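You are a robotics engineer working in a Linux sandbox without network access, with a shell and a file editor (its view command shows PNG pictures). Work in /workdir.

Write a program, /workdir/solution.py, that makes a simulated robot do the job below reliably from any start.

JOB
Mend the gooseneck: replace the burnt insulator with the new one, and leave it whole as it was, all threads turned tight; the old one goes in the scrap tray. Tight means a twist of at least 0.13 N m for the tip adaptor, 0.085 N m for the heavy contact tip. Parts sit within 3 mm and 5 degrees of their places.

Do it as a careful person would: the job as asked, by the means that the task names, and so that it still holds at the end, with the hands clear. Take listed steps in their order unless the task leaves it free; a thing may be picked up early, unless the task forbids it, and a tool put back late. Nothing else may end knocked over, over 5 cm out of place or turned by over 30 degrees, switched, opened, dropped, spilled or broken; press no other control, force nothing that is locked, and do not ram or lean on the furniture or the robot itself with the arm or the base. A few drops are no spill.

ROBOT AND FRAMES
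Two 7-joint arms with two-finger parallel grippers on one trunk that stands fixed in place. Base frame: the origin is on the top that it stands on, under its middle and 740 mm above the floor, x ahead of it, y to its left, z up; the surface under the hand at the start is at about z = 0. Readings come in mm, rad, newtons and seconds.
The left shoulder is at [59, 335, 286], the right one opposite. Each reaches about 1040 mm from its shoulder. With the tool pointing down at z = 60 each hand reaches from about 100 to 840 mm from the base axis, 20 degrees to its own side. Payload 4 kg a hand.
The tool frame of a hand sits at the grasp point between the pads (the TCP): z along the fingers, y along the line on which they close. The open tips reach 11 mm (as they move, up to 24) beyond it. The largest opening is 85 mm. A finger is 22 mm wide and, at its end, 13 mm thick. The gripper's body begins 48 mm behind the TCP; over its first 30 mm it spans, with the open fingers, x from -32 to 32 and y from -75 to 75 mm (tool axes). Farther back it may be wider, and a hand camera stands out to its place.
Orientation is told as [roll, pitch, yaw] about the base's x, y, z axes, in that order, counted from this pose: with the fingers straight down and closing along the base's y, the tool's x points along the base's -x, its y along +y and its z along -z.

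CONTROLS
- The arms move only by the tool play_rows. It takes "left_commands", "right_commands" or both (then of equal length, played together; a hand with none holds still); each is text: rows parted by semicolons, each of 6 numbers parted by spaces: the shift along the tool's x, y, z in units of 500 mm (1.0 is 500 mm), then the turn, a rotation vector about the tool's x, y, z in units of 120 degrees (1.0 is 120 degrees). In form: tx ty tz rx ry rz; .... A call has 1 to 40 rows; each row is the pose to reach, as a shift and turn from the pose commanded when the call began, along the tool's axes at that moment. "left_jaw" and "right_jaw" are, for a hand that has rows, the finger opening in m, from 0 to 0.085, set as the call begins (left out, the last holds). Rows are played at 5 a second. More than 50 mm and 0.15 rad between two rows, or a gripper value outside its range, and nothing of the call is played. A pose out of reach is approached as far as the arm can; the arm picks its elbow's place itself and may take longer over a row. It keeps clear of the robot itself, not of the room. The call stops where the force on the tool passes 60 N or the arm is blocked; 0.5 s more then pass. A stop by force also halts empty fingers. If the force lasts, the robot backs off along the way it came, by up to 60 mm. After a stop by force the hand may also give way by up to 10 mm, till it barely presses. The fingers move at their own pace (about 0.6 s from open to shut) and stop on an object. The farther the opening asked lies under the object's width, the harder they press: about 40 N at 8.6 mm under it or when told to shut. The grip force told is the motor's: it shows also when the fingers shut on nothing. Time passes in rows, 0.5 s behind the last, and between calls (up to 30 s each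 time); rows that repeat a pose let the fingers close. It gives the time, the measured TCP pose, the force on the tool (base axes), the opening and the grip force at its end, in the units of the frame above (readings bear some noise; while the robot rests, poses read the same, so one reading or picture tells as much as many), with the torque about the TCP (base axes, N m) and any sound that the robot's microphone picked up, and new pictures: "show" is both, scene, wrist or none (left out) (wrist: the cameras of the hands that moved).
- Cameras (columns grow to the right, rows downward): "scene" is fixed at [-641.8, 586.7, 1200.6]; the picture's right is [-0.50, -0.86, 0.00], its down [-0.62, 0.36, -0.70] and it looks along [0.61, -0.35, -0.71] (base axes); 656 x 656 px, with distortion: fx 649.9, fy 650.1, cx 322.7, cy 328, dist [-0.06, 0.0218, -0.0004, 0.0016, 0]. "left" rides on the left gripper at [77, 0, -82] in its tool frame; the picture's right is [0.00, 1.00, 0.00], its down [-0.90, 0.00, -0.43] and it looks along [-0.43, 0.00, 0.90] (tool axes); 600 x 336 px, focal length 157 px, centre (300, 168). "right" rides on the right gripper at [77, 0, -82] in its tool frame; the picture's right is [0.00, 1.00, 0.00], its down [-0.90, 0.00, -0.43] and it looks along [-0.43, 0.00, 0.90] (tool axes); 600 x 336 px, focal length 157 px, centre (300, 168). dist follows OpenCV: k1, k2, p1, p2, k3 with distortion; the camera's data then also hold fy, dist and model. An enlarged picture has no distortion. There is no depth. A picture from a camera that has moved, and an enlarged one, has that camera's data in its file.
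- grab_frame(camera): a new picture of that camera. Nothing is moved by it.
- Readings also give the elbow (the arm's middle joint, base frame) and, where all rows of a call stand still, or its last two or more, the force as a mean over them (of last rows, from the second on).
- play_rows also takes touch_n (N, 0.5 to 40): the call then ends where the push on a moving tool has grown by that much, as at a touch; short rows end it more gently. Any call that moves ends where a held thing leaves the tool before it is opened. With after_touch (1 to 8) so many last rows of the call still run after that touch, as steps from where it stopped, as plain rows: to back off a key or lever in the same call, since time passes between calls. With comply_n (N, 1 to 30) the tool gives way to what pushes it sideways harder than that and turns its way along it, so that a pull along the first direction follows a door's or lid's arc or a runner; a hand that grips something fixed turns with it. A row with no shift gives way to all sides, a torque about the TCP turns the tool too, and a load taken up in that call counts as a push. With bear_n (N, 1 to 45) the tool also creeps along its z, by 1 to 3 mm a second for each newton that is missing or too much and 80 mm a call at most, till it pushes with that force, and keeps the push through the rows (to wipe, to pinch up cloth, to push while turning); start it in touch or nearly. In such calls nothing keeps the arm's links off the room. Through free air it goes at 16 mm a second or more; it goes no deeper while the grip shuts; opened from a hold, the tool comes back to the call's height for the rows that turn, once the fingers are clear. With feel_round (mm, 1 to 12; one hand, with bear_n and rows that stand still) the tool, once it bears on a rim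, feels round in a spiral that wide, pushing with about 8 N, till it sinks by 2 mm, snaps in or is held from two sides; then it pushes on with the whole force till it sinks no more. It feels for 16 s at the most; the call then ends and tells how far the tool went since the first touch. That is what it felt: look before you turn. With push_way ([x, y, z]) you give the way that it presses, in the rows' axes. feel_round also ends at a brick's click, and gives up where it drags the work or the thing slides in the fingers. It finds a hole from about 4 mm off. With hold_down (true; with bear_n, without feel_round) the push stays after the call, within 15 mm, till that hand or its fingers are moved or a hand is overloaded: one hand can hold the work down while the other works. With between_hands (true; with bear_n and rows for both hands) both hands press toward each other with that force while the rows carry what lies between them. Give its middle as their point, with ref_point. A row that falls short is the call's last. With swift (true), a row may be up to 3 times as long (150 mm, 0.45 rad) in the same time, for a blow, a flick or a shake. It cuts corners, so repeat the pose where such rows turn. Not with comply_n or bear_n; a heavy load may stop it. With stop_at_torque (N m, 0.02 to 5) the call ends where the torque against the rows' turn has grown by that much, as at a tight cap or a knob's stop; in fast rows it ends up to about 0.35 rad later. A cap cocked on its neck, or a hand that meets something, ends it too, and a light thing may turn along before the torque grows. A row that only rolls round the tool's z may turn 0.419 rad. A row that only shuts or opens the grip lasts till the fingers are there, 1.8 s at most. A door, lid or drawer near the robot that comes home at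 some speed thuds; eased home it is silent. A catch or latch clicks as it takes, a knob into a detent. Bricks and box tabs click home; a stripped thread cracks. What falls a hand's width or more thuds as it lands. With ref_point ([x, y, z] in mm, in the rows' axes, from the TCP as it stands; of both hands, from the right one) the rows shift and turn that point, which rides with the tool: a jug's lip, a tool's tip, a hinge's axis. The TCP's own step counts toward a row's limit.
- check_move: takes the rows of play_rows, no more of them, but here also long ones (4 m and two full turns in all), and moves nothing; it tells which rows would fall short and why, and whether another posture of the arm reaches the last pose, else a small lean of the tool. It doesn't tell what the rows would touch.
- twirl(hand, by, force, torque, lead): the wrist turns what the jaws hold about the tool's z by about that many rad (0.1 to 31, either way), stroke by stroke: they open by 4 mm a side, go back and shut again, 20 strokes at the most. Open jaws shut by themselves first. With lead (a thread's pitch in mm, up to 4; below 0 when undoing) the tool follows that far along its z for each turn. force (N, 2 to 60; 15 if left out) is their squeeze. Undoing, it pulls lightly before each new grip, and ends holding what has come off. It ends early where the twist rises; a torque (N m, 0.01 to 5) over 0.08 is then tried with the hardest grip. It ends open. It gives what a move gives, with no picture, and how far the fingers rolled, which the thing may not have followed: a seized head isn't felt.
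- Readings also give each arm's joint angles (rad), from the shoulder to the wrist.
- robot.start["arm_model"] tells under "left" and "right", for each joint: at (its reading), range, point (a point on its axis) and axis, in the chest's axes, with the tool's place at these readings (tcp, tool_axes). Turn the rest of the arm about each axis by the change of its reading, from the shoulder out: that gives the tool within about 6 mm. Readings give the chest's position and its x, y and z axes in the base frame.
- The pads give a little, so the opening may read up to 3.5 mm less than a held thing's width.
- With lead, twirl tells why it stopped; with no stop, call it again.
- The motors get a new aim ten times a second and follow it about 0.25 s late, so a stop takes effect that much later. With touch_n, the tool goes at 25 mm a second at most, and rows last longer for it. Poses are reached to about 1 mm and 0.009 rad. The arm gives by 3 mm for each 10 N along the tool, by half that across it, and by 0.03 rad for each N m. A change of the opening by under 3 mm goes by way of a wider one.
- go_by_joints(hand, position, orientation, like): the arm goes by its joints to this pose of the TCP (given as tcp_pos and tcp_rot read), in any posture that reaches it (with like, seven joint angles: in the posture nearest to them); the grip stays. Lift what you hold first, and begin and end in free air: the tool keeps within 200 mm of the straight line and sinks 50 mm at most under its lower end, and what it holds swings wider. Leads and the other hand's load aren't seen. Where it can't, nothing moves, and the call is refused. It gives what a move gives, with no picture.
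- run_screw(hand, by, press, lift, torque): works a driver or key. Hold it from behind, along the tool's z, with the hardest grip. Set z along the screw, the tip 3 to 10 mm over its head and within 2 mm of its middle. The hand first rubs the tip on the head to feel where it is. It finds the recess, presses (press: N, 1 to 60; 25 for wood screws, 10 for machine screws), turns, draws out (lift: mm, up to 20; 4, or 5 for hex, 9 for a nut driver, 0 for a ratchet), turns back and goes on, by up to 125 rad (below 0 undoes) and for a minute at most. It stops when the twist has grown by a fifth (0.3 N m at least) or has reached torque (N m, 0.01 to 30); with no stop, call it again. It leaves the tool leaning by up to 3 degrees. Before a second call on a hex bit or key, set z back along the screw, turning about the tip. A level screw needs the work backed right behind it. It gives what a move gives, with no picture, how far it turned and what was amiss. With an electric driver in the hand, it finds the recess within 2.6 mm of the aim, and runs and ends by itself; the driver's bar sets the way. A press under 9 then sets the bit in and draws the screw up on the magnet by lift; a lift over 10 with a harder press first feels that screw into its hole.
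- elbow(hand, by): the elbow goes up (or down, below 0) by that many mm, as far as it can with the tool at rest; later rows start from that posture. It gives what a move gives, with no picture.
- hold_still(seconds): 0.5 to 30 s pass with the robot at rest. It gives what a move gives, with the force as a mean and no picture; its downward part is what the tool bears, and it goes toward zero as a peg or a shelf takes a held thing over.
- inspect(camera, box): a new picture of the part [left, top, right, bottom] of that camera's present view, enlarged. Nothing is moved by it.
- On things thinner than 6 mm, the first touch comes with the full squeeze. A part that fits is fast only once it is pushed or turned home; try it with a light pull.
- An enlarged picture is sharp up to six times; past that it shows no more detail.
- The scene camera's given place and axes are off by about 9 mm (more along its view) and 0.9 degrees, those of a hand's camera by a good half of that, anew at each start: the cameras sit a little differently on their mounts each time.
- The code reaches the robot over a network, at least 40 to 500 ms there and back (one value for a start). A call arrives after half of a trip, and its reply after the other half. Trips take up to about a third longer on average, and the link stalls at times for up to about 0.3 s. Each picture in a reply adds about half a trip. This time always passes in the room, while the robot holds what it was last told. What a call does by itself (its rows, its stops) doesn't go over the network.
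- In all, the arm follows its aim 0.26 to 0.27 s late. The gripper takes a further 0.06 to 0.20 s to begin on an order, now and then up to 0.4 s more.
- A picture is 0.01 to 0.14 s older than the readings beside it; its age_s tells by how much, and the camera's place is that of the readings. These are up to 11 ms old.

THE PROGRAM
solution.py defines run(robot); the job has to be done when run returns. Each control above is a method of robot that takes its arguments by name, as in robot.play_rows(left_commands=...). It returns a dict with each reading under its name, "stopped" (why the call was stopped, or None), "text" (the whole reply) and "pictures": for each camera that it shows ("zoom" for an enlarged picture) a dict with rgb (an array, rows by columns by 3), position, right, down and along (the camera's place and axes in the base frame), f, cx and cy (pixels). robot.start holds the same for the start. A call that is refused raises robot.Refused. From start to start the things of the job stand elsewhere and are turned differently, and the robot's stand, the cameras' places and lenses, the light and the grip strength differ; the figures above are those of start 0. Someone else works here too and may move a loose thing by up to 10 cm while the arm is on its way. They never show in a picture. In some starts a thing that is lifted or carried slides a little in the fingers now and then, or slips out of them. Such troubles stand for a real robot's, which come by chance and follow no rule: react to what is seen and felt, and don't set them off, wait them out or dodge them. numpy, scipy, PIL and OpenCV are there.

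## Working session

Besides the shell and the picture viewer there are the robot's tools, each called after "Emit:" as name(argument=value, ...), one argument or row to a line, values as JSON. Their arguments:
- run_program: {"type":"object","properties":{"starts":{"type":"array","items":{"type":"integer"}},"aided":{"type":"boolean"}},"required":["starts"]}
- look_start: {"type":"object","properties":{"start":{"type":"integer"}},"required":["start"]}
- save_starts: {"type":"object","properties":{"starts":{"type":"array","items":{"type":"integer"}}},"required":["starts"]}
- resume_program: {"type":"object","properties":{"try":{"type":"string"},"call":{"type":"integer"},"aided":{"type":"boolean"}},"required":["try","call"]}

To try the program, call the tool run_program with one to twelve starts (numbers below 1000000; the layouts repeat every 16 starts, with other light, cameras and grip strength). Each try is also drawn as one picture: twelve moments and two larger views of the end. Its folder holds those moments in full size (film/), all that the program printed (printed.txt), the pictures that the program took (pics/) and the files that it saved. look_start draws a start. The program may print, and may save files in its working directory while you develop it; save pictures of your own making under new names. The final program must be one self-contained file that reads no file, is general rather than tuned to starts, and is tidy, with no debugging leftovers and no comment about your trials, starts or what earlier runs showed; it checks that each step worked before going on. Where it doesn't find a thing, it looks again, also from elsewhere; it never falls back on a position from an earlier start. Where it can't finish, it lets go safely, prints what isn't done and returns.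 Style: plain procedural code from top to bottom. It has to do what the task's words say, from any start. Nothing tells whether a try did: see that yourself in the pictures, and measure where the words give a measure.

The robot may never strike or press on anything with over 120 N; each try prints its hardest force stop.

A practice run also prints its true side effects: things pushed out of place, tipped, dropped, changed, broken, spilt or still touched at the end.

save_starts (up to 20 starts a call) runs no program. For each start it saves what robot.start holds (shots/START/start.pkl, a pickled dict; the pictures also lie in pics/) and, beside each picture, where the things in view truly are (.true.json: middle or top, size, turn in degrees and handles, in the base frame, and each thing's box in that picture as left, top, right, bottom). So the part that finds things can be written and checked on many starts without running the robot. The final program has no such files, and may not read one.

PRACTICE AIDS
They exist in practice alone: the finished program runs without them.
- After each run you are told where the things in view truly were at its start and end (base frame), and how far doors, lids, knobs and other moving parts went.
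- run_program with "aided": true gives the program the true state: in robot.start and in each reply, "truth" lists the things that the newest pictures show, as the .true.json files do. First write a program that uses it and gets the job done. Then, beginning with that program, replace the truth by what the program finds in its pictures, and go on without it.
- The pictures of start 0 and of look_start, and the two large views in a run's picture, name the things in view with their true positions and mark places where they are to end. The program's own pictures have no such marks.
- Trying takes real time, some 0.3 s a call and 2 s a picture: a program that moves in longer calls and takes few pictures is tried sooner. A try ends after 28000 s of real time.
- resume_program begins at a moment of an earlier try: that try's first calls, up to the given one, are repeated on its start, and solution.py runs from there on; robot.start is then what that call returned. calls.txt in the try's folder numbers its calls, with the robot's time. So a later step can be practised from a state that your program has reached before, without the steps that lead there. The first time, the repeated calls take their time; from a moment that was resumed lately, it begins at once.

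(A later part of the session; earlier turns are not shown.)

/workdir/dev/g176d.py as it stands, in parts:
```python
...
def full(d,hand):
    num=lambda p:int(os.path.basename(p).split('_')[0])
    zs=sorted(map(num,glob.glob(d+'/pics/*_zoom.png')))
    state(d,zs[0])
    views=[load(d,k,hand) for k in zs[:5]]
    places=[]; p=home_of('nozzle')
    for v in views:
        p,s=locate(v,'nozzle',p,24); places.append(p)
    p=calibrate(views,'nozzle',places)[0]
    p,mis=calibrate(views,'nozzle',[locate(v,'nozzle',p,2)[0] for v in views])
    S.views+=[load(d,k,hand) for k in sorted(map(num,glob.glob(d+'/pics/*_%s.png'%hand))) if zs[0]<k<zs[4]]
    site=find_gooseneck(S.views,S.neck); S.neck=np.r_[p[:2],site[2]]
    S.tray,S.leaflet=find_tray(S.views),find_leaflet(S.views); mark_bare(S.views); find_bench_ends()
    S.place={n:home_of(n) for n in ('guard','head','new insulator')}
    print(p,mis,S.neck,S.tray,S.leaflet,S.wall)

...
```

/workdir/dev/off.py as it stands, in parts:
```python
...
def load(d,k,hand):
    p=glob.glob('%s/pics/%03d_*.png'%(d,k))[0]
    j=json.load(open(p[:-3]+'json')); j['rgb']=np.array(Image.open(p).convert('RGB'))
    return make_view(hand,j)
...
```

```bash
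cd /workdir; cat src/1_head.py src/2_see.py
```

```text
"""Mends the gooseneck: swaps its burnt insulator for the new one.

One arm, the worker, takes off the nozzle and the spatter guard, unscrews the "head" (adaptor,
diffuser and contact tip in one piece), stands them on the bench, swaps the insulators and builds
all up again. The other arm helps with what lies out of the worker's reach.

Lengths are in mm, angles in rad. A pose of a hand is [x, y, z, yaw, pitch] of its TCP.
A place of a part is [x, y, z, heading, lean]: the middle of its foot and the way its axis points.
A site of a large thing is [x, y, yaw].
"""
import re
from itertools import product
from types import SimpleNamespace

import cv2
import numpy as np
from scipy.optimize import least_squares
from scipy.spatial.distance import cdist
from scipy.spatial.transform import Rotation

HANDS = ('left', 'right')
SHOULDER = {'left': np.array([60.0, 330.0, 286.0]), 'right': np.array([60.0, -330.0, 286.0])}
UPPER_ARM, FOREARM, HAND = 421, 314, 309  # from joint to joint, and on to the TCP
OUTWARD = {'left': 1, 'right': -1}
TURN = 2 * np.pi
HEX = TURN / 6
DOWN = np.diag([-1.0, 1.0, -1.0])
UP = np.array([0.0, 0.0, 1.0])
X, Y, Z, YAW, PITCH = np.eye(5)
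ROLLS = np.arange(0.35, TURN - 0.3, 0.35)  # yaws that the wrist allows, from the arm's bearing
FINE_ROLLS = np.arange(0.35, TURN - 0.3, 0.175)
PITCHES = (0, -0.3, 0.3, -0.45, 0.45, -0.6, 0.6)
SLANTS = (-0.6, -0.75, 0.75, 0.9, 1.05)  # pitches for reaching in under something

LEAD = 1.25  # of the adaptor's thread
THREAD = 4.5  # how far the head sinks as it is screwed in
ENGAGED = 2.8 * TURN  # the turn after which its thread may let go
SLIDE = 20  # how far a carried part is allowed for to hang lower than it was gripped
SPACING = 130  # between parts on the bench, so that the hand fits between them
TIGHT = 0.19  # N m on the tip, which passes through both threads
RIM = 2.4  # the width of the nozzle's rim
FLANK = 1.7  # the width of the lying nozzle's flanks, which mirror the bench
SURE = 0.4  # the least likeness at which a part counts as seen on the gooseneck

# Ranges of log(red/green), log(blue/green) and log(brightness), counted from the bench's wood.
COLOURS = {
    'wood': ((-0.06, 0.07), (-0.14, 0.10), (-1.0, 0.6)),
    'plate': ((-0.30, -0.13), (0.26, 0.47), (-2.0, -0.45)),
    'blue': ((-0.80, -0.22), (0.50, 1.20), (-1.3, 0.4)),
    'yellow': ((-0.05, 0.22), (-1.60, -0.25), (-1.3, 0.7)),
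    'white': ((-0.22, -0.05), (0.10, 0.36), (-0.4, 1.3)),
    'steel': ((-0.35, -0.02), (0.10, 0.50), (-0.6, 1.5)),
    'red': ((0.22, 1.60), (-0.05, 0.50), (-1.9, 0.6)),
    'green': ((-0.90, -0.20), (-0.25, 0.19), (-1.7, 0.6)),
    'copper': ((0.15, 0.80), (-0.50, 0.08), (-1.5, 0.9)),
    'glint': ((-0.12, 0.80), (-0.50, 0.35), (-1.5, 1.5)),
    'burnt': ((-0.10, 0.35), (-0.45, 0.40), (-2.5, -0.4)),
}

# shape: stretches (from height, radius, to height, radius, colour) along the axis; bore: radius
# of the opening on top; home: height of the foot on the gooseneck; draw: how far it is lifted to
# come off; grip: height of the TCP over the foot, and width: between the pads there; waist: the
# height at which it is gripped when it lies; sure: the least likeness at which it counts as seen
# on the bench.
PARTS = {
    'nozzle': SimpleNamespace(
        shape=[(0, 14, 62, 14, 'steel'), (62, 14, 80, 11.2, 'steel')],
        bore=8.75, home=125, draw=120, grip=48, width=27.7, waist=42, sure=0.61),
    'guard': SimpleNamespace(
        shape=[(0, 10.3, 14, 10.3, 'green')],
        bore=7.7, home=171, draw=50, grip=26.5, width=20.2, waist=7, sure=0.55),
    'head': SimpleNamespace(
        shape=[(12, 9, 23, 9, 'yellow'), (23, 9.2, 41, 9.2, 'white'),
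               (41, 6.5, 58, 6.5, 'copper'), (58, 5.8, 72.5, 3.5, 'copper')],
        bore=0, home=130, draw=35, grip=69.5, width=12.5, waist=31, sure=0.46),
    'burnt insulator': SimpleNamespace(
        shape=[(0, 10.5, 16, 10.5, 'burnt')],
        bore=0, home=125, draw=35, grip=26.5, width=20.7, waist=8, sure=0.55),
    'new insulator': SimpleNamespace(
        shape=[(0, 10.5, 16, 10.5, 'red')],
        bore=7.5, home=125, draw=35, grip=26.5, width=20.7, waist=8, sure=0.55),
}

# Styles of grasp. depth: how far the hand, once it has come down, goes on along its fingers.
PLAIN = SimpleNamespace(rolls=ROLLS, pitches=[0], offsets=[0], depth=0)
CRAMPED = SimpleNamespace(rolls=FINE_ROLLS, pitches=PITCHES, offsets=[0, -6, 6], depth=0)
SLANTING = SimpleNamespace(rolls=FINE_ROLLS, pitches=SLANTS, offsets=[0, -6, 6], depth=50)

CELL = 5
GRID = np.stack(np.meshgrid(np.arange(-400, 900, CELL), np.arange(-800, 800, CELL),
                            indexing='ij'), -1).astype(float)

S = SimpleNamespace()  # what is known of the robot and the bench; filled by begin()


class Setback(Exception):
    """A try that failed and may be made again."""


def unit(vectors):
    return vectors / (np.linalg.norm(vectors, axis=-1, keepdims=True) + 1e-9)


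def toward(angle):
    return np.array([np.cos(angle), np.sin(angle), 0.0])


def apart(points, point):
    """Distance as seen from above."""
    return np.linalg.norm(points[..., :2] - point[:2], axis=-1)


def lattice(*ranges):
    """All combinations of the given values, one to a row."""
    return np.stack(np.meshgrid(*ranges, indexing='ij'), -1).reshape(-1, len(ranges)).astype(float)


def border(left, right, half_width, z, count=9):
    """Points round a rectangle."""
    return np.vstack([lattice(np.linspace(left, right, count), [-half_width, half_width], [z]),
                      lattice([left, right], np.linspace(-half_width, half_width, count), [z])])


def placed(points, site):
    """Points given in the frame of a thing at that site, in the base frame."""
    return Rotation.from_euler('z', site[2]).apply(points) + [site[0], site[1], 0]


def within(points, site, left, right, half_width):
    """Whether the points lie over that rectangle of a thing."""
    offsets = points[..., :2] - site[:2]
    along, across = offsets @ toward(site[2])[:2], offsets @ toward(site[2] + np.pi / 2)[:2]
    return (left < along) & (along < right) & (np.abs(across) < half_width)


def cell_of(points):
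    """Indices into the grid over the bench."""
    cells = np.round((points[:, :2] - GRID[0, 0]) / CELL).astype(int)
    return tuple(np.clip(cells, 0, np.subtract(GRID.shape[:2], 1)).T)


def other(hand):
    return HANDS[hand == 'left']


def call(name, **arguments):
    reply = getattr(S.robot, name)(**arguments)
    S.read.update(reply)
    for sound in re.findall(r'\b(snap|pop)\b', reply['text']):  # of the nozzle, as it takes or comes off
        S.snapped = sound == 'snap'
    return reply


# ---------------------------------------------------------------- pictures

def log_colour(rgb):
    level = np.log(cv2.GaussianBlur(rgb.astype(np.float32), (0, 0), 0.6) + 6)
    return np.dstack([level[..., 0] - level[..., 1], level[..., 2] - level[..., 1], level.mean(-1)])


def wood_colour(views):
    """The bench's colour as one camera sees it: the large, mildly warm share of its pictures."""
    colours = np.concatenate([view.colour[::3, ::3].reshape(-1, 3) for view in views])
    warmth = colours[:, 0] - colours[:, 1]
    chosen = (warmth > 0.05) & (warmth < 0.6)
    for _ in range(4):
        if not chosen.any():
            raise Setback('the bench is not in sight')
        wood = np.median(colours[chosen], 0)
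        chosen = np.abs(warmth - wood[0] + wood[1]) < 0.1
    return wood


def make_view(hand, picture):
    return SimpleNamespace(
        hand=hand, colour=log_colour(picture['rgb']), f=picture['f'],
        position=np.array(picture['position'], float),
        centre=np.array([picture['cx'], picture['cy']]) - 0.5,
        axes=np.column_stack([picture['right'], picture['down'], picture['along']]))


def look(hand):
    view = make_view(hand, call('grab_frame', camera=hand)['pictures'][hand])
    S.views.append(view)
    return view


def zoom(hand, point, size):
    """An enlarged view, about that many mm high, around the point."""
    first, (position, axes) = S.first_view[hand]
    now, now_axes = tool(hand)
    turn = now_axes @ axes.T
    view = SimpleNamespace(hand=hand, f=first.f, centre=first.centre, axes=turn @ first.axes,
                           position=now + turn @ (first.position - position))
    whole = np.array(first.colour.shape[1::-1])
    share = np.clip(size * view.f / np.linalg.norm(point - view.position) / whole[1], 1 / 6, 0.9)
    half = np.round(whole * share / 2).astype(int)
    middle = np.clip(project(view, point), half, whole - half).astype(int)
    box = np.r_[middle - half, middle + half].tolist()
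    return make_view(hand, call('inspect', camera=hand, box=box)['pictures']['zoom'])


def mask(view, colour):
    low, high = (np.array(COLOURS[colour]).T + S.wood[view.hand]).astype(float)
    return cv2.inRange(view.colour, low, high).astype(np.float32) / 255


def camera(view, mount=None):
    """Place and axes of a view's camera, with the error of its mount taken out."""
    mount = S.mount[view.hand] if mount is None else mount
    return view.position + view.axes @ mount[:3], view.axes @ Rotation.from_rotvec(mount[3:]).as_matrix()


def project(view, points, mount=None):
    position, axes = camera(view, mount)
    seen = (points - position) @ axes
    return seen[..., :2] / np.maximum(seen[..., 2:], 1e-2) * view.f + view.centre


def sample(image, pixels, border_mode=cv2.BORDER_CONSTANT):
    pixels = np.clip(pixels, -9, 9999).astype(np.float32)
    return cv2.remap(image, pixels[..., 0], pixels[..., 1], cv2.INTER_LINEAR, borderMode=border_mode)


# ---------------------------------------------------------------- large things on the bench

def layer(views, colour, height):
    """For each cell at that height, the share of the views that show the colour there."""
    points = np.dstack([GRID, np.full(GRID.shape[:2], float(height))])
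    hits, count = 0, 0
    for view in views:
        pixels = project(view, points)
        open_view = np.ones(view.colour.shape[:2], np.float32)
        open_view[200:] = 0  # the hand's own fingers
        hits += sample(mask(view, colour) * open_view, pixels)
        count += sample(open_view, pixels)
    return hits / (count + 0.3)


def match(views, pattern, yaws, least, near=None, reach=0):
    """The site at which a pattern of (colour, weight, points) fits best, if it scores enough."""
    pad = 60
    layers = {(colour, z): np.pad(layer(views, colour, z), pad)
              for colour, _, points in pattern for z in set(points[:, 2])}
    rows, columns = GRID.shape[:2]
    allowed = True if near is None else apart(GRID, near) < reach
    best, best_score = None, least
    for yaw in yaws:
        score = np.zeros((rows, columns), np.float32)
        for colour, weight, points in pattern:
            shifts = np.round(placed(points, (0, 0, yaw))[:, :2] / CELL).astype(int) + pad
            for (i, j), z in zip(shifts, points[:, 2]):
                score += weight / len(points) * layers[colour, z][i:i + rows, j:j + columns]
        score *= allowed
        cell = np.unravel_index(np.argmax(score), score.shape)
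        if score[cell] > best_score:
            best, best_score = np.r_[GRID[cell], yaw], score[cell]
    return best


def find_gooseneck(views, near=None):
    """Site of the nozzle's axis, found by the black plate and its blue block."""
    rim = border(-40, 114, 37, 10)
    pattern = [('plate', 0.3, rim), ('wood', -0.6, rim), ('wood', 0.3, border(-56, 130, 53, 0)),
               ('blue', 0.4, lattice([60, 70, 80], [-15, 0, 15], [35]))]
    yaws = np.arange(0, TURN, 0.05) if near is None else near[2] + np.arange(-0.2, 0.2, 0.01)
    return match(views, pattern, yaws, 0.35, near, 30)


def find_tray(views):
    pattern = [('yellow', 1.0, np.vstack([border(-54, 54, 39, 15), border(-25, 25, 15, 15)])),
               ('yellow', -1.0, border(-78, 78, 63, 15))]
    return match(views, pattern, np.arange(0, np.pi, 0.1), 0.35, S.neck, 650)


def tray_is_there(view):
    """Whether the view shows the tray's floor, and no wood, where the tray is taken to be."""
    floor = placed(lattice(np.linspace(-45, 45, 7), np.linspace(-30, 30, 5), [4]), S.tray)
    pixels = project(view, floor[None])
    yellow, wood = (sample(mask(view, colour), pixels).mean() for colour in ('yellow', 'wood'))
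    return yellow > 0.4 and wood < 0.1


def on_sheet(across, rises):
    """Points on the leaflet's leaning sheet, counted from the middle of its lower edge."""
    grid = lattice(across, rises)
    return np.column_stack([grid[:, 0], 0.5 * grid[:, 1], grid[:, 1]])


def leaflet_pattern(inner, outer, weight):
    """What shows on the sheet, before it and, with that weight, beside it."""
    inside = on_sheet(np.linspace(-inner, inner, 9), [10, 90, 170, 250])
    before = lattice(np.linspace(-200, 200, 9), [-12], [0])
    beside = on_sheet([-outer, outer], [10, 90, 170])
    return [('white', 0.6, inside), ('wood', -1.0, inside), ('wood', 0.3, before), ('wood', weight, beside)]


def find_leaflet(views):
    """Site of the leaflet, which stands behind the gooseneck and faces the same way.
    The first fit is bettered by one that goes more by its side edges."""
    yaws = S.neck[2] + np.arange(-0.6, 0.6, 0.03)
    site = match(views, leaflet_pattern(200, 225, 0.1), yaws, 0.3, S.neck, 480)
    if site is None:
        return None
    return match(views, leaflet_pattern(204, 217, 0.3), site[2] + np.linspace(-0.03, 0.03, 3), 0, site, 22)


def mark_bare(views):
    """Notes the cells at which these views show the bare bench."""
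    points = np.dstack([GRID, np.zeros(GRID.shape[:2])])
    for view in views:
        wood = cv2.erode(mask(view, 'wood'), np.ones((3, 3)))
        S.bare |= sample(wood, project(view, points)) > 0.9


def find_bench_ends():
    """Notes where the bare bench ends: at the wall behind the gooseneck and at the front edge."""
    S.forward = toward(S.neck[2] - np.pi / 2)
    S.wall, S.front = np.percentile(GRID[S.bare] @ S.forward[:2], [1, 99]) + [15, 0]


def floor_at(points):
    """Height of what a part would rest on there."""
    heights = 10.0 * within(points, S.neck, -48, 122, 45)
    return heights if S.tray is None else np.where(within(points, S.tray, -65, 65, 50), 4.0, heights)


# ---------------------------------------------------------------- the parts in pictures

def axis_of(places):
    heading, lean = places[..., 3], places[..., 4]
    return np.stack([np.sin(lean) * np.cos(heading), np.sin(lean) * np.sin(heading), np.cos(lean)], -1)


def length_of(name):
    return PARTS[name].shape[-1][2]


def radius_of(name):
    return max(stretch[1] for stretch in PARTS[name].shape)


def is_ring(name):
    return length_of(name) < 2 * radius_of(name)


def point_on(places, height):
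    return places[..., :3] + height * axis_of(places)


def moved_along(places, distance):
    return np.concatenate([point_on(places, distance), places[..., 3:]], -1)


def end_for_end(name, place):
    """The lying part's place with foot and top swapped."""
    return moved_along(place, length_of(name)) + np.pi * YAW


def stands(place):
    return np.cos(place[4]) > 0.7


def on_neck(place):
    return place[2] > 100


def contour(name, standing):
    """Points on a part's outline: height, radius, angle from the camera's side, the outward
    direction (along the radius, along the axis) and the colour within."""
    part = PARTS[name]
    _, _, top, top_radius, top_colour = part.shape[-1]
    foot, foot_radius, _, _, foot_colour = part.shape[0]
    circle, half = np.arange(0, TURN, TURN / 20), np.linspace(-1.3, 1.3, 8)
    points = [(top, part.bore, a, -1, 0, top_colour) for a in circle if standing and part.bore]
    if standing and name == 'nozzle':  # its sides mirror the bench, only the rim shows
        return points + [(top, top_radius, a, 1, 0, top_colour) for a in circle]
    if standing and name == 'head':  # the tip's end face may shine
        top_colour = 'glint'
    flank, top_side = (FLANK, 0) if name == 'nozzle' else (0, np.pi)  # its end faces mirror it too
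    points += [(top - 0.3, top_radius - 0.3 - flank, top_side + a, 1, 1, top_colour) for a in half]
    points += [(foot + 0.3, foot_radius - 0.3 - flank, a, 1, -1, foot_colour) for a in half]
    for low, low_radius, high, high_radius, colour in part.shape:
        for share in np.linspace(0.15, 0.85, 3 + int(high - low) // 12):
            height, radius = low + share * (high - low), low_radius + share * (high_radius - low_radius)
            points += [(height, radius - flank, a, 1, 0, colour) for a in (-np.pi / 2, np.pi / 2)]
    return points


def likeness(view, name, places, span):
    """From 0 to 1 for each place: how well the part's outline, looked at span mm to both
    sides, parts its own colour from another one."""
    points = contour(name, stands(places[0]))
    height, radius, angle, outward, onward = (np.array([p[k] for p in points])[:, None] for k in range(5))
    colours = np.array([p[5] for p in points])
    eye = camera(view)[0]
    if name == 'nozzle':
        span = min(span, RIM / 2) if stands(places[0]) else span + FLANK
    reach = max(1.2, span * view.f / np.linalg.norm(point_on(places, length_of(name)).mean(0) - eye))
    image = cv2.GaussianBlur(view.colour, (0, 0), 0.45 * reach)
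    masks = {colour: cv2.GaussianBlur(mask(view, colour), (0, 0), 0.45 * reach) for colour in set(colours)}
    scores = []
    for batch in np.array_split(places, len(places) // 4000 + 1):
        axis = axis_of(batch)[:, None]
        sight = eye - point_on(batch, length_of(name) / 2)[:, None]
        facing = (sight * axis).sum(-1, keepdims=True)
        near_side = unit(sight - facing * axis) * np.where((facing > 0) | (name == 'nozzle'), 1, -1)
        radial = np.cos(angle) * near_side + np.sin(angle) * np.cross(axis, near_side)
        edge = batch[:, None, :3] + height * axis + radius * radial
        pixels = project(view, edge)
        normal = reach * unit(project(view, edge + 0.1 * (outward * radial + onward * axis)) - pixels)
        inner, outer = (sample(image, pixels + side * normal, cv2.BORDER_REPLICATE) for side in (-1, 1))
        step = np.tanh(np.linalg.norm(outer - inner, axis=-1) / 0.3)
        for colour, own in masks.items():
            step[:, colours == colour] *= sample(own, (pixels - normal)[:, colours == colour])
        scores.append(step.mean(1))
    return np.concatenate(scores)


def fit(view, name, places, span=1.0):
    """The best of these places, bettered in the ways in which the part can move, and its likeness."""
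    moves = [Z] if on_neck(places[0]) else [X, Y] if stands(places[0]) else [X, Y, 0.06 * YAW]
    return refine(view, name, places, moves, span)


def refine(view, name, places, moves, span=1.0):
    steps = lattice(*[[-1, 0, 1]] * len(moves)) @ np.array(moves)
    middle = length_of(name) / 2
    for scale in (span, span, 1, 1, 0.5, 0.5, 0.25, 0.25, 0.12):
        scores = likeness(view, name, places, max(0.6, scale))
        best = places[np.argmax(scores)]
        places = moved_along(moved_along(best, middle) + scale * steps, -middle)
    return best, scores.max()


def right_way_round(view, place):
    """The lying nozzle's place, turned end for end if its waist isn't on the side of its foot."""
    across = np.arange(-16, 16, 0.25)[:, None] * toward(place[3] + np.pi / 2)
    cuts = point_on(place, np.arange(18.5, 62)[:, None])[:, None] + across + 6 * UP
    widths = np.convolve(sample(mask(view, 'steel'), project(view, cuts)).sum(1), np.ones(5), 'valid')
    return end_for_end('nozzle', place) if np.argmin(widths) > len(widths) / 2 else place


def around(place, reach, step, turns=(0,)):
    """Places on a square about this one."""
    shifts = np.arange(-reach, reach + 0.01, step)
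    return place + lattice(shifts, shifts, [0], turns, [0])


def sight_line(view, name, place):
    return np.r_[unit(point_on(place, length_of(name)) - camera(view)[0]), 0, 0]


def locate(view, name, place, reach):
    """The part's place and likeness in a view whose camera may be nearer or farther than it seems."""
    sight = sight_line(view, name, place)
    places = np.vstack([around(place + depth * sight, reach, 1) for depth in (-7, 0, 7)])
    found, score = refine(view, name, places, [X, Y, 3 * sight] + [0.06 * YAW] * (not stands(place)))
    sight = sight_line(view, name, found)
    return found + (place[2] - found[2]) / sight[2] * sight, score


def calibrate(views, name, places):
    """Sets a camera's mount from views of one part, which each of them saw at a place of its
    own. Gives the part's true place and the largest misfit that is left."""
    top = length_of(name) * axis_of(places[0])
    pixels = [project(view, point_on(place, length_of(name))) for view, place in zip(views, places)]

    def misfit(guess):
        point = np.r_[guess[:2], places[0][2]] + top
        errors = [(project(view, point, guess[2:]) - pixel) / view.f * np.linalg.norm(point - view.position)
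                  for view, pixel in zip(views, pixels)]
        return np.r_[np.ravel(errors), 0.2 * guess[2:5] / 3.5, 0.2 * guess[5:] / 0.006]

    result = least_squares(misfit, np.r_[places[0][:2], np.zeros(6)], x_scale=[1] * 5 + [0.005] * 3)
    S.mount[views[0].hand] = result.x[2:]
    return np.r_[result.x[:2], places[0][2:]], np.abs(result.fun[:-6]).max()
```

```bash
cd /workdir; cat > /tmp/y3.py <<'E'
exec(open('/workdir/dev/g176d.py').read())
import io,contextlib
T={}
for f in glob.glob('shots/*/**/*.true.json',recursive=True):
    j=json.load(open(f)); j=j if isinstance(j,list) else j.get('things',j)
    for t in j:
        if t['name']=='leaflet': T[int(f.split('/')[1])%16]=t
def err(s,t):
    if s is None: return 'None'
    a=np.radians(t['yaw']); c=np.array(t['centre'][:2]); e=np.array([np.cos(a),np.sin(a)]); n=np.array([-e[1],e[0]])
    return '%3d,%3d,%2d'%((s[:2]-c)@e,(s[:2]-c)@n+95,np.degrees((s[2]-a+np.pi)%(2*np.pi)-np.pi))
for d in sorted(glob.glob('runs/06[23]_start*')):
    k=int(d.split('start')[1])
    num=lambda p:int(os.path.basename(p).split('_')[0])
    z=min(map(num,glob.glob(d+'/pics/*_zoom.png')))
    hand='left' if glob.glob(d+'/pics/%03d_left.png'%(z+1)) or glob.glob(d+'/pics/%03d_left.png'%(z+2)) else 'right'
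    try:
        with contextlib.redirect_stdout(io.StringIO()): full(d,hand)
    except Exception as e:
        print(d,'ERR',repr(e)); continue
    print(k,np.round(S.leaflet,2) if S.leaflet is not None else None,err(S.leaflet,T[k%16]) if k%16 in T else '',flush=True)
E
timeout 500 python3 /tmp/y3.py
```

```text
160 [180.   375.     4.91]   3,  0, 0
161 [ -40.  -440.     1.6] 
162 [ -80.   -305.      1.28] 
163 [520.   310.     3.64]  -4, -2,-1
164 [ 260.   -105.      5.56]   5, -1, 0
165 [305.   -50.     5.56]  -5, -1,-1
166 [ -45.   -400.      1.67] 
167 [245.   -25.     5.61]   0, -1, 0
168 [ -25.   -365.      1.48] 
169 [ -85.  -285.     1.4] 
170 [495.  305.    3.8]   0, -2, 0
171 [265.   -30.     5.77]   3,  0, 0
172 [ -10.  -330.     1.6] 
173 [190.   -40.     5.55]   0,  4, 0
174 [310.  -20.    5.7]   0,  1, 0
175 [195.   410.     4.73]   3,  0, 1
176 [185.   375.     4.91]   4,  5, 0
177 [ -35.   -445.      1.61] 
178 [ -80.   -310.      1.28] 
179 [515.   305.     3.66]   2, -1, 0
180 [ 255.   -100.      5.58]  -1, -1, 0
181 [310.   -50.     5.56]  -1,  2,-1
182 [ -45.   -400.      1.64] 
183 [245.   -25.     5.59]   0, -1, 0
```

```bash
cd /workdir; cat src/3_move.py
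```

```text
# ---------------------------------------------------------------- moving an arm

def frame(pose):
    return Rotation.from_euler('ZY', pose[3:5]).as_matrix() @ DOWN


def fingers(yaw, pitch):
    """The way in which the fingers point."""
    return frame([0, 0, 0, yaw, pitch])[:, 2]


def tool(hand):
    """Measured place and axes of the TCP."""
    axes = Rotation.from_euler('xyz', S.read[hand + '_tcp_rot']).as_matrix() @ DOWN
    return np.array(S.read[hand + '_tcp_pos'], float), axes


def bearing(hand, point):
    return np.arctan2(point[1] - SHOULDER[hand][1], point[0] - SHOULDER[hand][0])


def pose_at(hand, point, yaw, pitch=0.0):
    """A pose whose yaw is wound as the wrist has to take it."""
    return np.r_[point[:3], bearing(hand, point) + (yaw - bearing(hand, point)) % TURN, pitch]


def take_measured_aim(hand):
    """Sets the aim to the measured pose. Near the ends of its range, the wrist tells how the yaw is wound."""
    position, axes = tool(hand)
    yaw = np.arctan2(-axes[0, 1], axes[1, 1])
    pitch = np.arctan2(-axes[:, 2] @ toward(yaw), -axes[2, 2])
    least = bearing(hand, position) - 0.3 * OUTWARD[hand] * S.read[hand + '_joint angles'][6]
    S.aim[hand] = np.r_[position, least + (yaw - least) % TURN, pitch]
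    S.axes[hand] = axes


def rows_along(start, way, step, turn=0.14):
    rows = []
    for end in way:
        change = end - start
        count = int(np.ceil(max(np.linalg.norm(change[:3]) / step, np.linalg.norm(change[3:]) / turn, 1e-9)))
        rows += [start + change * (index + 1) / count for index in range(count)]
        start = end
    return rows


def commands(hand, rows):
    lines, last = [], np.zeros(3)
    for row in rows:
        turn = Rotation.from_matrix(S.axes[hand].T @ frame(row)).as_rotvec()
        if np.linalg.norm(turn - last) > np.pi:
            turn -= TURN * unit(turn)
        last = turn
        shift = (row[:3] - S.aim[hand][:3]) @ S.axes[hand]
        lines.append(' '.join('%.6f' % value for value in np.r_[shift / 500, turn / (TURN / 3)]))
    return {hand + '_commands': '; '.join(lines)}


def barred(hand, goal):
    """Whether the arm was held up, in this step of the job, at or on its way to such a goal."""
    return any(arm == hand and np.linalg.norm((goal - pose) * [1, 1, 1, 100, 100]) < 40
               for arm, pose in S.barred)


def play(hand, way, step=40, jaw=None, **options):
    """Moves through these poses. Tells whether the move ended early."""
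    if jaw is not None:
        options[hand + '_jaw'] = jaw / 1000
    rows = rows_along(S.aim[hand], way, step)
    for first in range(0, len(rows), 40):
        batch, start = rows[first:first + 40], S.aim[hand]
        reply = call('play_rows', **commands(hand, batch), **options)
        stopped, short = reply['stopped'] or '', 'out of reach' in reply['text']
        if "row's line" in reply['text']:
            line = batch[-1] - start
            share = (tool(hand)[0] - start[:3]) @ line[:3] / (line[:3] @ line[:3] + 1e-9)
            S.aim[hand] = start + share * line
            S.axes[hand] = frame(S.aim[hand])
        elif stopped or short or 'bear_n' in options:
            take_measured_aim(hand)
        else:
            S.aim[hand], S.axes[hand] = batch[-1], frame(batch[-1])
            sag = tool(hand)[0][2] - batch[-1][2]
            settled = len(batch) > 1 and np.allclose(*batch[-2:]) and abs(reply[hand + '_force'][2]) < 3
            if settled and abs(sag) > 2.5:  # a push leaves the commanded pose deeper than it reads
                S.aim[hand] = batch[-1] + sag * Z
        if 'left the tool' in stopped and S.load[hand]:
            raise Setback('the %s slipped out of the fingers' % lose(hand))
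        leant = 'leant on' in reply['text'] and not barred(hand, S.goal[hand])
        if leant or 'limit' in stopped or 'blocked' in stopped:
            S.barred.append((hand, S.goal[hand]))
            raise Setback('the %s arm was held up' % hand)
        if stopped or short:
            return True
    return False


def shift(hand, change, step=40, **options):
    return play(hand, [S.aim[hand] + change], step, **options)


def set_jaw(hand, width):
    """Gives the opening that the fingers come to."""
    play(hand, [S.aim[hand]], jaw=width)
    return S.read[hand + '_grip_width']


def first_short_row(hand, rows):
    """Index of the first of these poses that the arm would not get to, or None."""
    text = call('check_move', **commands(hand, rows))['text']
    if 'every row is in reach' in text:
        return None
    row = re.search(r'row (\d+)', text)
    return int(row.group(1)) - 1 if row else 0


def lower(hand, goal, beyond, step):
    """Goes over the goal and straight down. Gives the height left if something is touched, else 0."""
    play(hand, [S.aim[hand] + (goal[:2] - tool(hand)[0][:2]) @ np.array([X, Y])] * 2)
    stopped = shift(hand, (goal[2] - beyond - S.aim[hand][2]) * Z, step, touch_n=3)
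    return tool(hand)[0][2] - goal[2] if stopped else 0


# ---------------------------------------------------------------- keeping clear

def balls(points, radius):
    return np.column_stack([points, np.full(len(points), radius)])


def clutter():
    """Points on the rims of all that hides the bench and is none of the known things."""
    rim = GRID[(cv2.dilate(S.bare.astype(np.uint8), np.ones((3, 3))) > 0) & ~S.bare]
    unknown = ~within(rim, S.neck, -63, 137, 60) & (apart(rim, S.neck) < 700)
    unknown &= rim @ S.forward[:2] < S.front - 10
    if S.tray is not None:
        unknown &= ~within(rim, S.tray, -85, 85, 70)
    return np.vstack([np.insert(rim[unknown], 2, z, axis=1) for z in (12, 38)])


def leaflet_points():
    sheet = on_sheet(np.linspace(-215, 215, 19), np.linspace(5, 255, 12))
    return sheet[:0] if S.leaflet is None else placed(sheet, S.leaflet)


def obstacles(hand, target=None, ample=True):
    """What is in a hand's way, as balls (x, y, z, radius), without what is right at the target."""
    plate = lattice(np.linspace(-42, 116, 14), np.linspace(-39, 39, 7), [4])
    block = lattice(np.linspace(36, 79, 5), np.linspace(-18, 18, 4), [34])
    neck = np.vstack([np.linspace([45, 0, 45], [0, 0, 95], 7), [[0, 0, 108]]])
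    mast = lattice([0], [0], np.arange(20, 400, 20))
    column = np.linspace([1, 1, 0], [1, 1, 1], 13) * SHOULDER[other(hand)]
    things = [balls(placed(plate, S.neck), 7), balls(placed(block, S.neck), 9),
              balls(placed(neck, S.neck), 17), balls(mast, 27), balls(column[:3], 46),
              balls(column[3:], 36), balls(clutter(), 3), balls(leaflet_points(), 18 if ample else 9)]
    if S.tray is not None:
        things.append(balls(placed(border(-63, 63, 48, 21, 16), S.tray), 5))
    for name, place in S.place.items():
        if target is None or apart(place, target) > 5:
            heights = np.linspace(radius_of(name) / 2, length_of(name) - radius_of(name) / 2, 6)
            things.append(balls(point_on(place, heights[:, None]), radius_of(name)))
    things = np.vstack(things)
    return things if target is None or not on_neck(target) else things[apart(things, target) > 20]


def room(hand, poses, jaw, things, slack=0):
    """The least distance from the hand, at any of these poses, to the things, the bench and
    the wall, which counts as that much farther off."""
    half = jaw / 2
    boxes = [((-20, -half - 35, -48), (20, half + 35, -14)), ((-34, -70, -85), (34, 70, -48)),
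             ((-62, -46, -370), (45, 46, -70)), ((40, -22, -120), (108, 22, -72)),
             ((40, -50, -180), (103, 50, -140)), ((-11, -half - 14, -14), (11, half + 14, 24))]
    load = S.load[hand]
    if load:
        ends = np.array([load.foot, load.foot + length_of(load.name) * load.axis])
        girth = radius_of(load.name) * np.sqrt(np.maximum(1 - load.axis ** 2, 0))
        boxes.append((ends.min(0) - girth, ends.max(0) + girth + SLIDE * UP))
    middle, size = np.mean(boxes, 1), np.ptp(boxes, axis=1) / 2
    least = np.inf
    for pose in poses:
        axes = frame(pose)
        near = things[np.linalg.norm(things[:, :3] - pose[:3] + 140 * axes[:, 2], axis=1) < 300]
        outside = np.abs(((near[:, :3] - pose[:3]) @ axes)[:, None] - middle) - size
        gaps = np.linalg.norm(np.maximum(outside, 0), axis=-1) - near[:, 3:]
        least = min(least, gaps.min(initial=np.inf))
        for normal, offset in ((UP, 0), (S.forward, S.wall - slack)):
            gaps = pose[:3] @ normal - offset + middle @ (normal @ axes) - size @ np.abs(normal @ axes)
            least = min(least, gaps[:5].min())  # the fingertips may come down to the bench
        if least < 0:
            break
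    return least


def wrist_of(pose):
    return pose[:3] - HAND * fingers(*pose[3:])


def high_elbow(hand, pose):
    """Where the elbow is at that pose if it stays on top."""
    line = wrist_of(pose) - SHOULDER[hand]
    span, line = np.linalg.norm(line), unit(line)
    along = np.clip((span ** 2 + UPPER_ARM ** 2 - FOREARM ** 2) / (2 * span), 0, UPPER_ARM)
    return SHOULDER[hand] + along * line + np.sqrt(UPPER_ARM ** 2 - along ** 2) * unit(UP - line[2] * line)


def arm_room(hand, pose, sheet):
    """The least distance from the arm's links to the leaflet, over which a stretched arm passes low."""
    links = np.linspace([SHOULDER[hand], wrist_of(pose)], high_elbow(hand, pose), 12).reshape(-1, 3)
    return cdist(links, sheet).min(initial=np.inf) - 68


def in_reach(hand, pose):
    roll = pose[3] - bearing(hand, wrist_of(pose))
    return (250 < np.linalg.norm(wrist_of(pose) - SHOULDER[hand]) < 728
            and apart(pose, SHOULDER[hand]) > 120 and 0.3 < roll < TURN - 0.3)


def onward(pose, distance):
    """The shift by that distance along the fingers."""
    return np.r_[distance * fingers(*pose[3:]), 0, 0]


def ranked(hand, poses, jaw, target=None, least=2, depth=0):
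    """Those of the poses that are in reach and have at least that room, also above them and that
    deep onward: the handiest first, and of those turned alike only the one with most room."""
    things, sheet, best = obstacles(hand, target, least > 0), leaflet_points(), {}
    low, high = S.window if target is not None and on_neck(target) else (-np.inf, np.inf)
    for pose in poses:
        if in_reach(hand, pose) and low + 0.35 < pose[3] < high - 0.35:
            way = [pose + onward(pose, step) for step in range(depth, 0, -25)]
            way += [pose + rise * Z for rise in (0, 20, 45)]
            gap = min(room(hand, way, jaw, things), arm_room(hand, way[0], sheet), 15)
            cost = 0.4 * abs(pose[3] - S.aim[hand][3]) + 6 * abs(pose[4]) - 0.2 * gap - 2 * min(gap, 2)
            turn = tuple(pose[3:].round(2))
            if gap > least and (turn not in best or cost < best[turn][0] - 0.3):
                best[turn] = cost, pose
    return [pose for _, pose in sorted(best.values(), key=lambda pair: pair[0])]


def swing(hand, start, end, bulge):
    """Poses from start to end on an arc round the arm's base, bulging sideways by that angle."""
    ends = np.array([[apart(pose, SHOULDER[hand]), bearing(hand, pose), *pose[2:]] for pose in (start, end)])
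    arc = np.linspace(*ends, len(rows_along(start, [end], 33)) + 1 + round(20 * abs(bulge)))
    arc += bulge * np.sin(np.linspace(0, np.pi, len(arc)))[:, None] * [0, 1, 0, 1, 0]
    return [np.r_[SHOULDER[hand][:2] + radius * toward(angle)[:2], rest] for radius, angle, *rest in arc]


def route(hand, goal, end, jaw, things):
    """A clear way to the end pose, from which the hand can go on to the goal, or None."""
    start, checks = S.aim[hand], 0
    slack = max(13, 16 - room(hand, [start + 300 * Z], jaw, things[:0]))  # no height gets it off the wall
    for bulge in (0, 0.3, -0.3):
        for height in (0, 110, 160, 210, 260, 295, 330, 370):
            arc = swing(hand, *(pose + max(height - pose[2], 0) * Z for pose in (start, end)), bulge)
            if height and height <= min(start[2], end[2]) or room(hand, arc, jaw, things, slack) < 15:
                continue
            rows = rows_along(start, arc + [end], 40)
            rows = rows[:-1:len(rows) // 38 + 1] + [end, goal]
            short, checks = first_short_row(hand, rows), checks + 1
            if short is None:
                return arc + [end, end]
            if short >= len(rows) - 2 or checks == 4:
                return None
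            if checks % 2 == 0:
                break
    return None


def elbow_swing(hand):
    """How far the elbow has swung out sideways, or will have once a stretched arm bends."""
    line = unit(wrist_of(S.aim[hand]) - SHOULDER[hand])
    across = np.cross(line, S.read[hand + '_elbow'] - SHOULDER[hand])
    return abs(across @ unit(UP - line[2] * line)) * max(1, 150 / np.linalg.norm(across))


def raise_elbow(hand, limit):
    """Brings the elbow back on top if it has swung out that far, as it may meet the wall."""
    if elbow_swing(hand) > limit:
        missing = high_elbow(hand, S.aim[hand])[2] - S.read[hand + '_elbow'][2]
        call('elbow', hand=hand, by=float(max(missing, 5)))


def follow(hand, way, jaw):
    """Plays a way through the air; in pieces if the hand leans, as the elbow then tends to swing out,
    or if that is out already near the wall. Turns back if it stays out. Tells whether it got to the end."""
    near_wall = elbow_swing(hand) > 70 and S.read[hand + '_elbow'] @ S.forward < S.wall + 300
    if max(abs(S.aim[hand][4]), abs(way[-1][4])) < 0.2 and not near_wall:
        return not play(hand, way, jaw=jaw)
    rows = [S.aim[hand]] + rows_along(S.aim[hand], way[:-1], 40)
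    limit = max(elbow_swing(hand) + 20, 120)
    for first in range(1, len(rows), 3):
        if play(hand, rows[first:first + 3], jaw=jaw):
            return False
        raise_elbow(hand, 45)
        if elbow_swing(hand) > limit:
            play(hand, rows[first + 1::-1])
            return False
    return not play(hand, way[-2:])


def travel(hand, goals, above=0, jaw=None):
    raise_elbow(hand, 70)
    things, width = obstacles(hand), max(jaw or 0, S.read[hand + '_grip_width'])
    for goal in [goal for goal in goals if not barred(hand, goal)][:30]:
        way = abs(goal[3] - S.aim[hand][3]) < 4.7 and route(hand, goal, goal + above * Z, width, things)
        if way:
            S.resting[hand], S.goal[hand] = False, goal
            if follow(hand, way, jaw):
                return goal
    return None


def retreat(hand):
    """Brings a low hand high up and to half its reach, from where it gets on most easily. It starts
    on the very line by which it came down, as that may be the only one clear of the robot itself."""
    if S.aim[hand][2] > 340:
        return False
    if apart(S.goal[hand], S.aim[hand]) < 10:
        play(hand, [np.r_[S.goal[hand][:2], S.aim[hand][2:]]])
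    angle = bearing(hand, S.aim[hand])
    poses = [np.r_[SHOULDER[hand][:2] + 420 * toward(angle + turn)[:2], 360, yaw + turn, 0]
             for turn in (0.3 * OUTWARD[hand], 0) for yaw in (angle + np.pi, S.aim[hand][3])]
    return travel(hand, poses) is not None


def go(hand, goals, above=0, jaw=None):
    """Brings the hand, clear of all things, that far above the first of the goals that it can get
    to. Gives that goal, or None."""
    if not goals:
        return None
    if not S.resting[other(hand)]:
        rest(other(hand))
    joints = S.read[hand + '_joint angles']
    if not S.load[hand] and (abs(joints[2]) > 1.7 or joints[5] < 0):  # this narrows the wrist's range
        rest(hand)
    goal = travel(hand, goals, above, jaw)
    return travel(hand, goals, above, jaw) if goal is None and retreat(hand) else goal


def overhead(hand, point, height=290, roll=np.pi):
    """Poses high over the point, or as near to it as the arm gets, by preference at that roll."""
    point = point[:2] + max(S.wall + 110 - point[:2] @ S.forward[:2], 0) * S.forward[:2]
    angle = bearing(hand, point)
    farthest = np.sqrt(700 ** 2 - (height + HAND - SHOULDER[hand][2]) ** 2)  # with the elbow still bent
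    radius = np.clip(apart(point, SHOULDER[hand]), 260, farthest)
    spot = SHOULDER[hand][:2] + radius * toward(angle)[:2]
    return [np.r_[spot, height, angle + turn, 0] for turn in sorted(ROLLS, key=lambda turn: abs(turn - roll))]


def parking_pose(hand, turn, radius):
    angle = bearing(hand, S.neck) + OUTWARD[hand] * turn
    return np.r_[SHOULDER[hand][:2] + radius * toward(angle)[:2], 440, angle + np.pi, 0]


def go_by_joints(hand, pose, like):
    """Goes to a high pose in a posture like these angles of the joints after the first one.
    Where that is refused, the hand stays as it is."""
    try:
        call('go_by_joints', hand=hand, position=pose[:3].tolist(),
             orientation=[0, pose[4], (pose[3] + np.pi) % TURN - np.pi],
             like=[OUTWARD[hand] * (np.pi - pose[3]), *like])
    except S.robot.Refused as refusal:
        print('The %s arm stays where it is: %s' % (hand, refusal))
    take_measured_aim(hand)


def unflip_wrist(hand):
    """Rolls the wrist back if it has turned over, which only a straight one can do on the spot."""
    roll, bend = S.read[hand + '_joint angles'][4:6]
    angle = bearing(hand, S.aim[hand])
    straight = np.r_[SHOULDER[hand][:2] + 411 * toward(angle)[:2], 386, angle + np.pi, 1.07]
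    if bend < 0 and S.aim[hand][2] > 340:
        go_by_joints(hand, straight, [-0.33, 0, 2.4, roll, 0, -roll])
        go_by_joints(hand, straight - 0.2 * PITCH, [-0.33, 0, 2.4, 0, 0.3, 0])


def rest(hand):
    """Draws the arm back out of the other one's way. The helper, whose base may be close to the
    gooseneck, goes on to lean away from it."""
    retreat(hand)
    unflip_wrist(hand)
    poses = [parking_pose(hand, 1.5, 230), parking_pose(hand, 2.7, 420)]
    if hand == S.worker or room(hand, poses, 85, obstacles(hand)) < 30:
        poses = [parking_pose(hand, 0, 230)]
    for pose in poses:
        go_by_joints(hand, pose, [0, 0, 1.4, 0, 1.76, 0])
    S.resting[hand] = True
```

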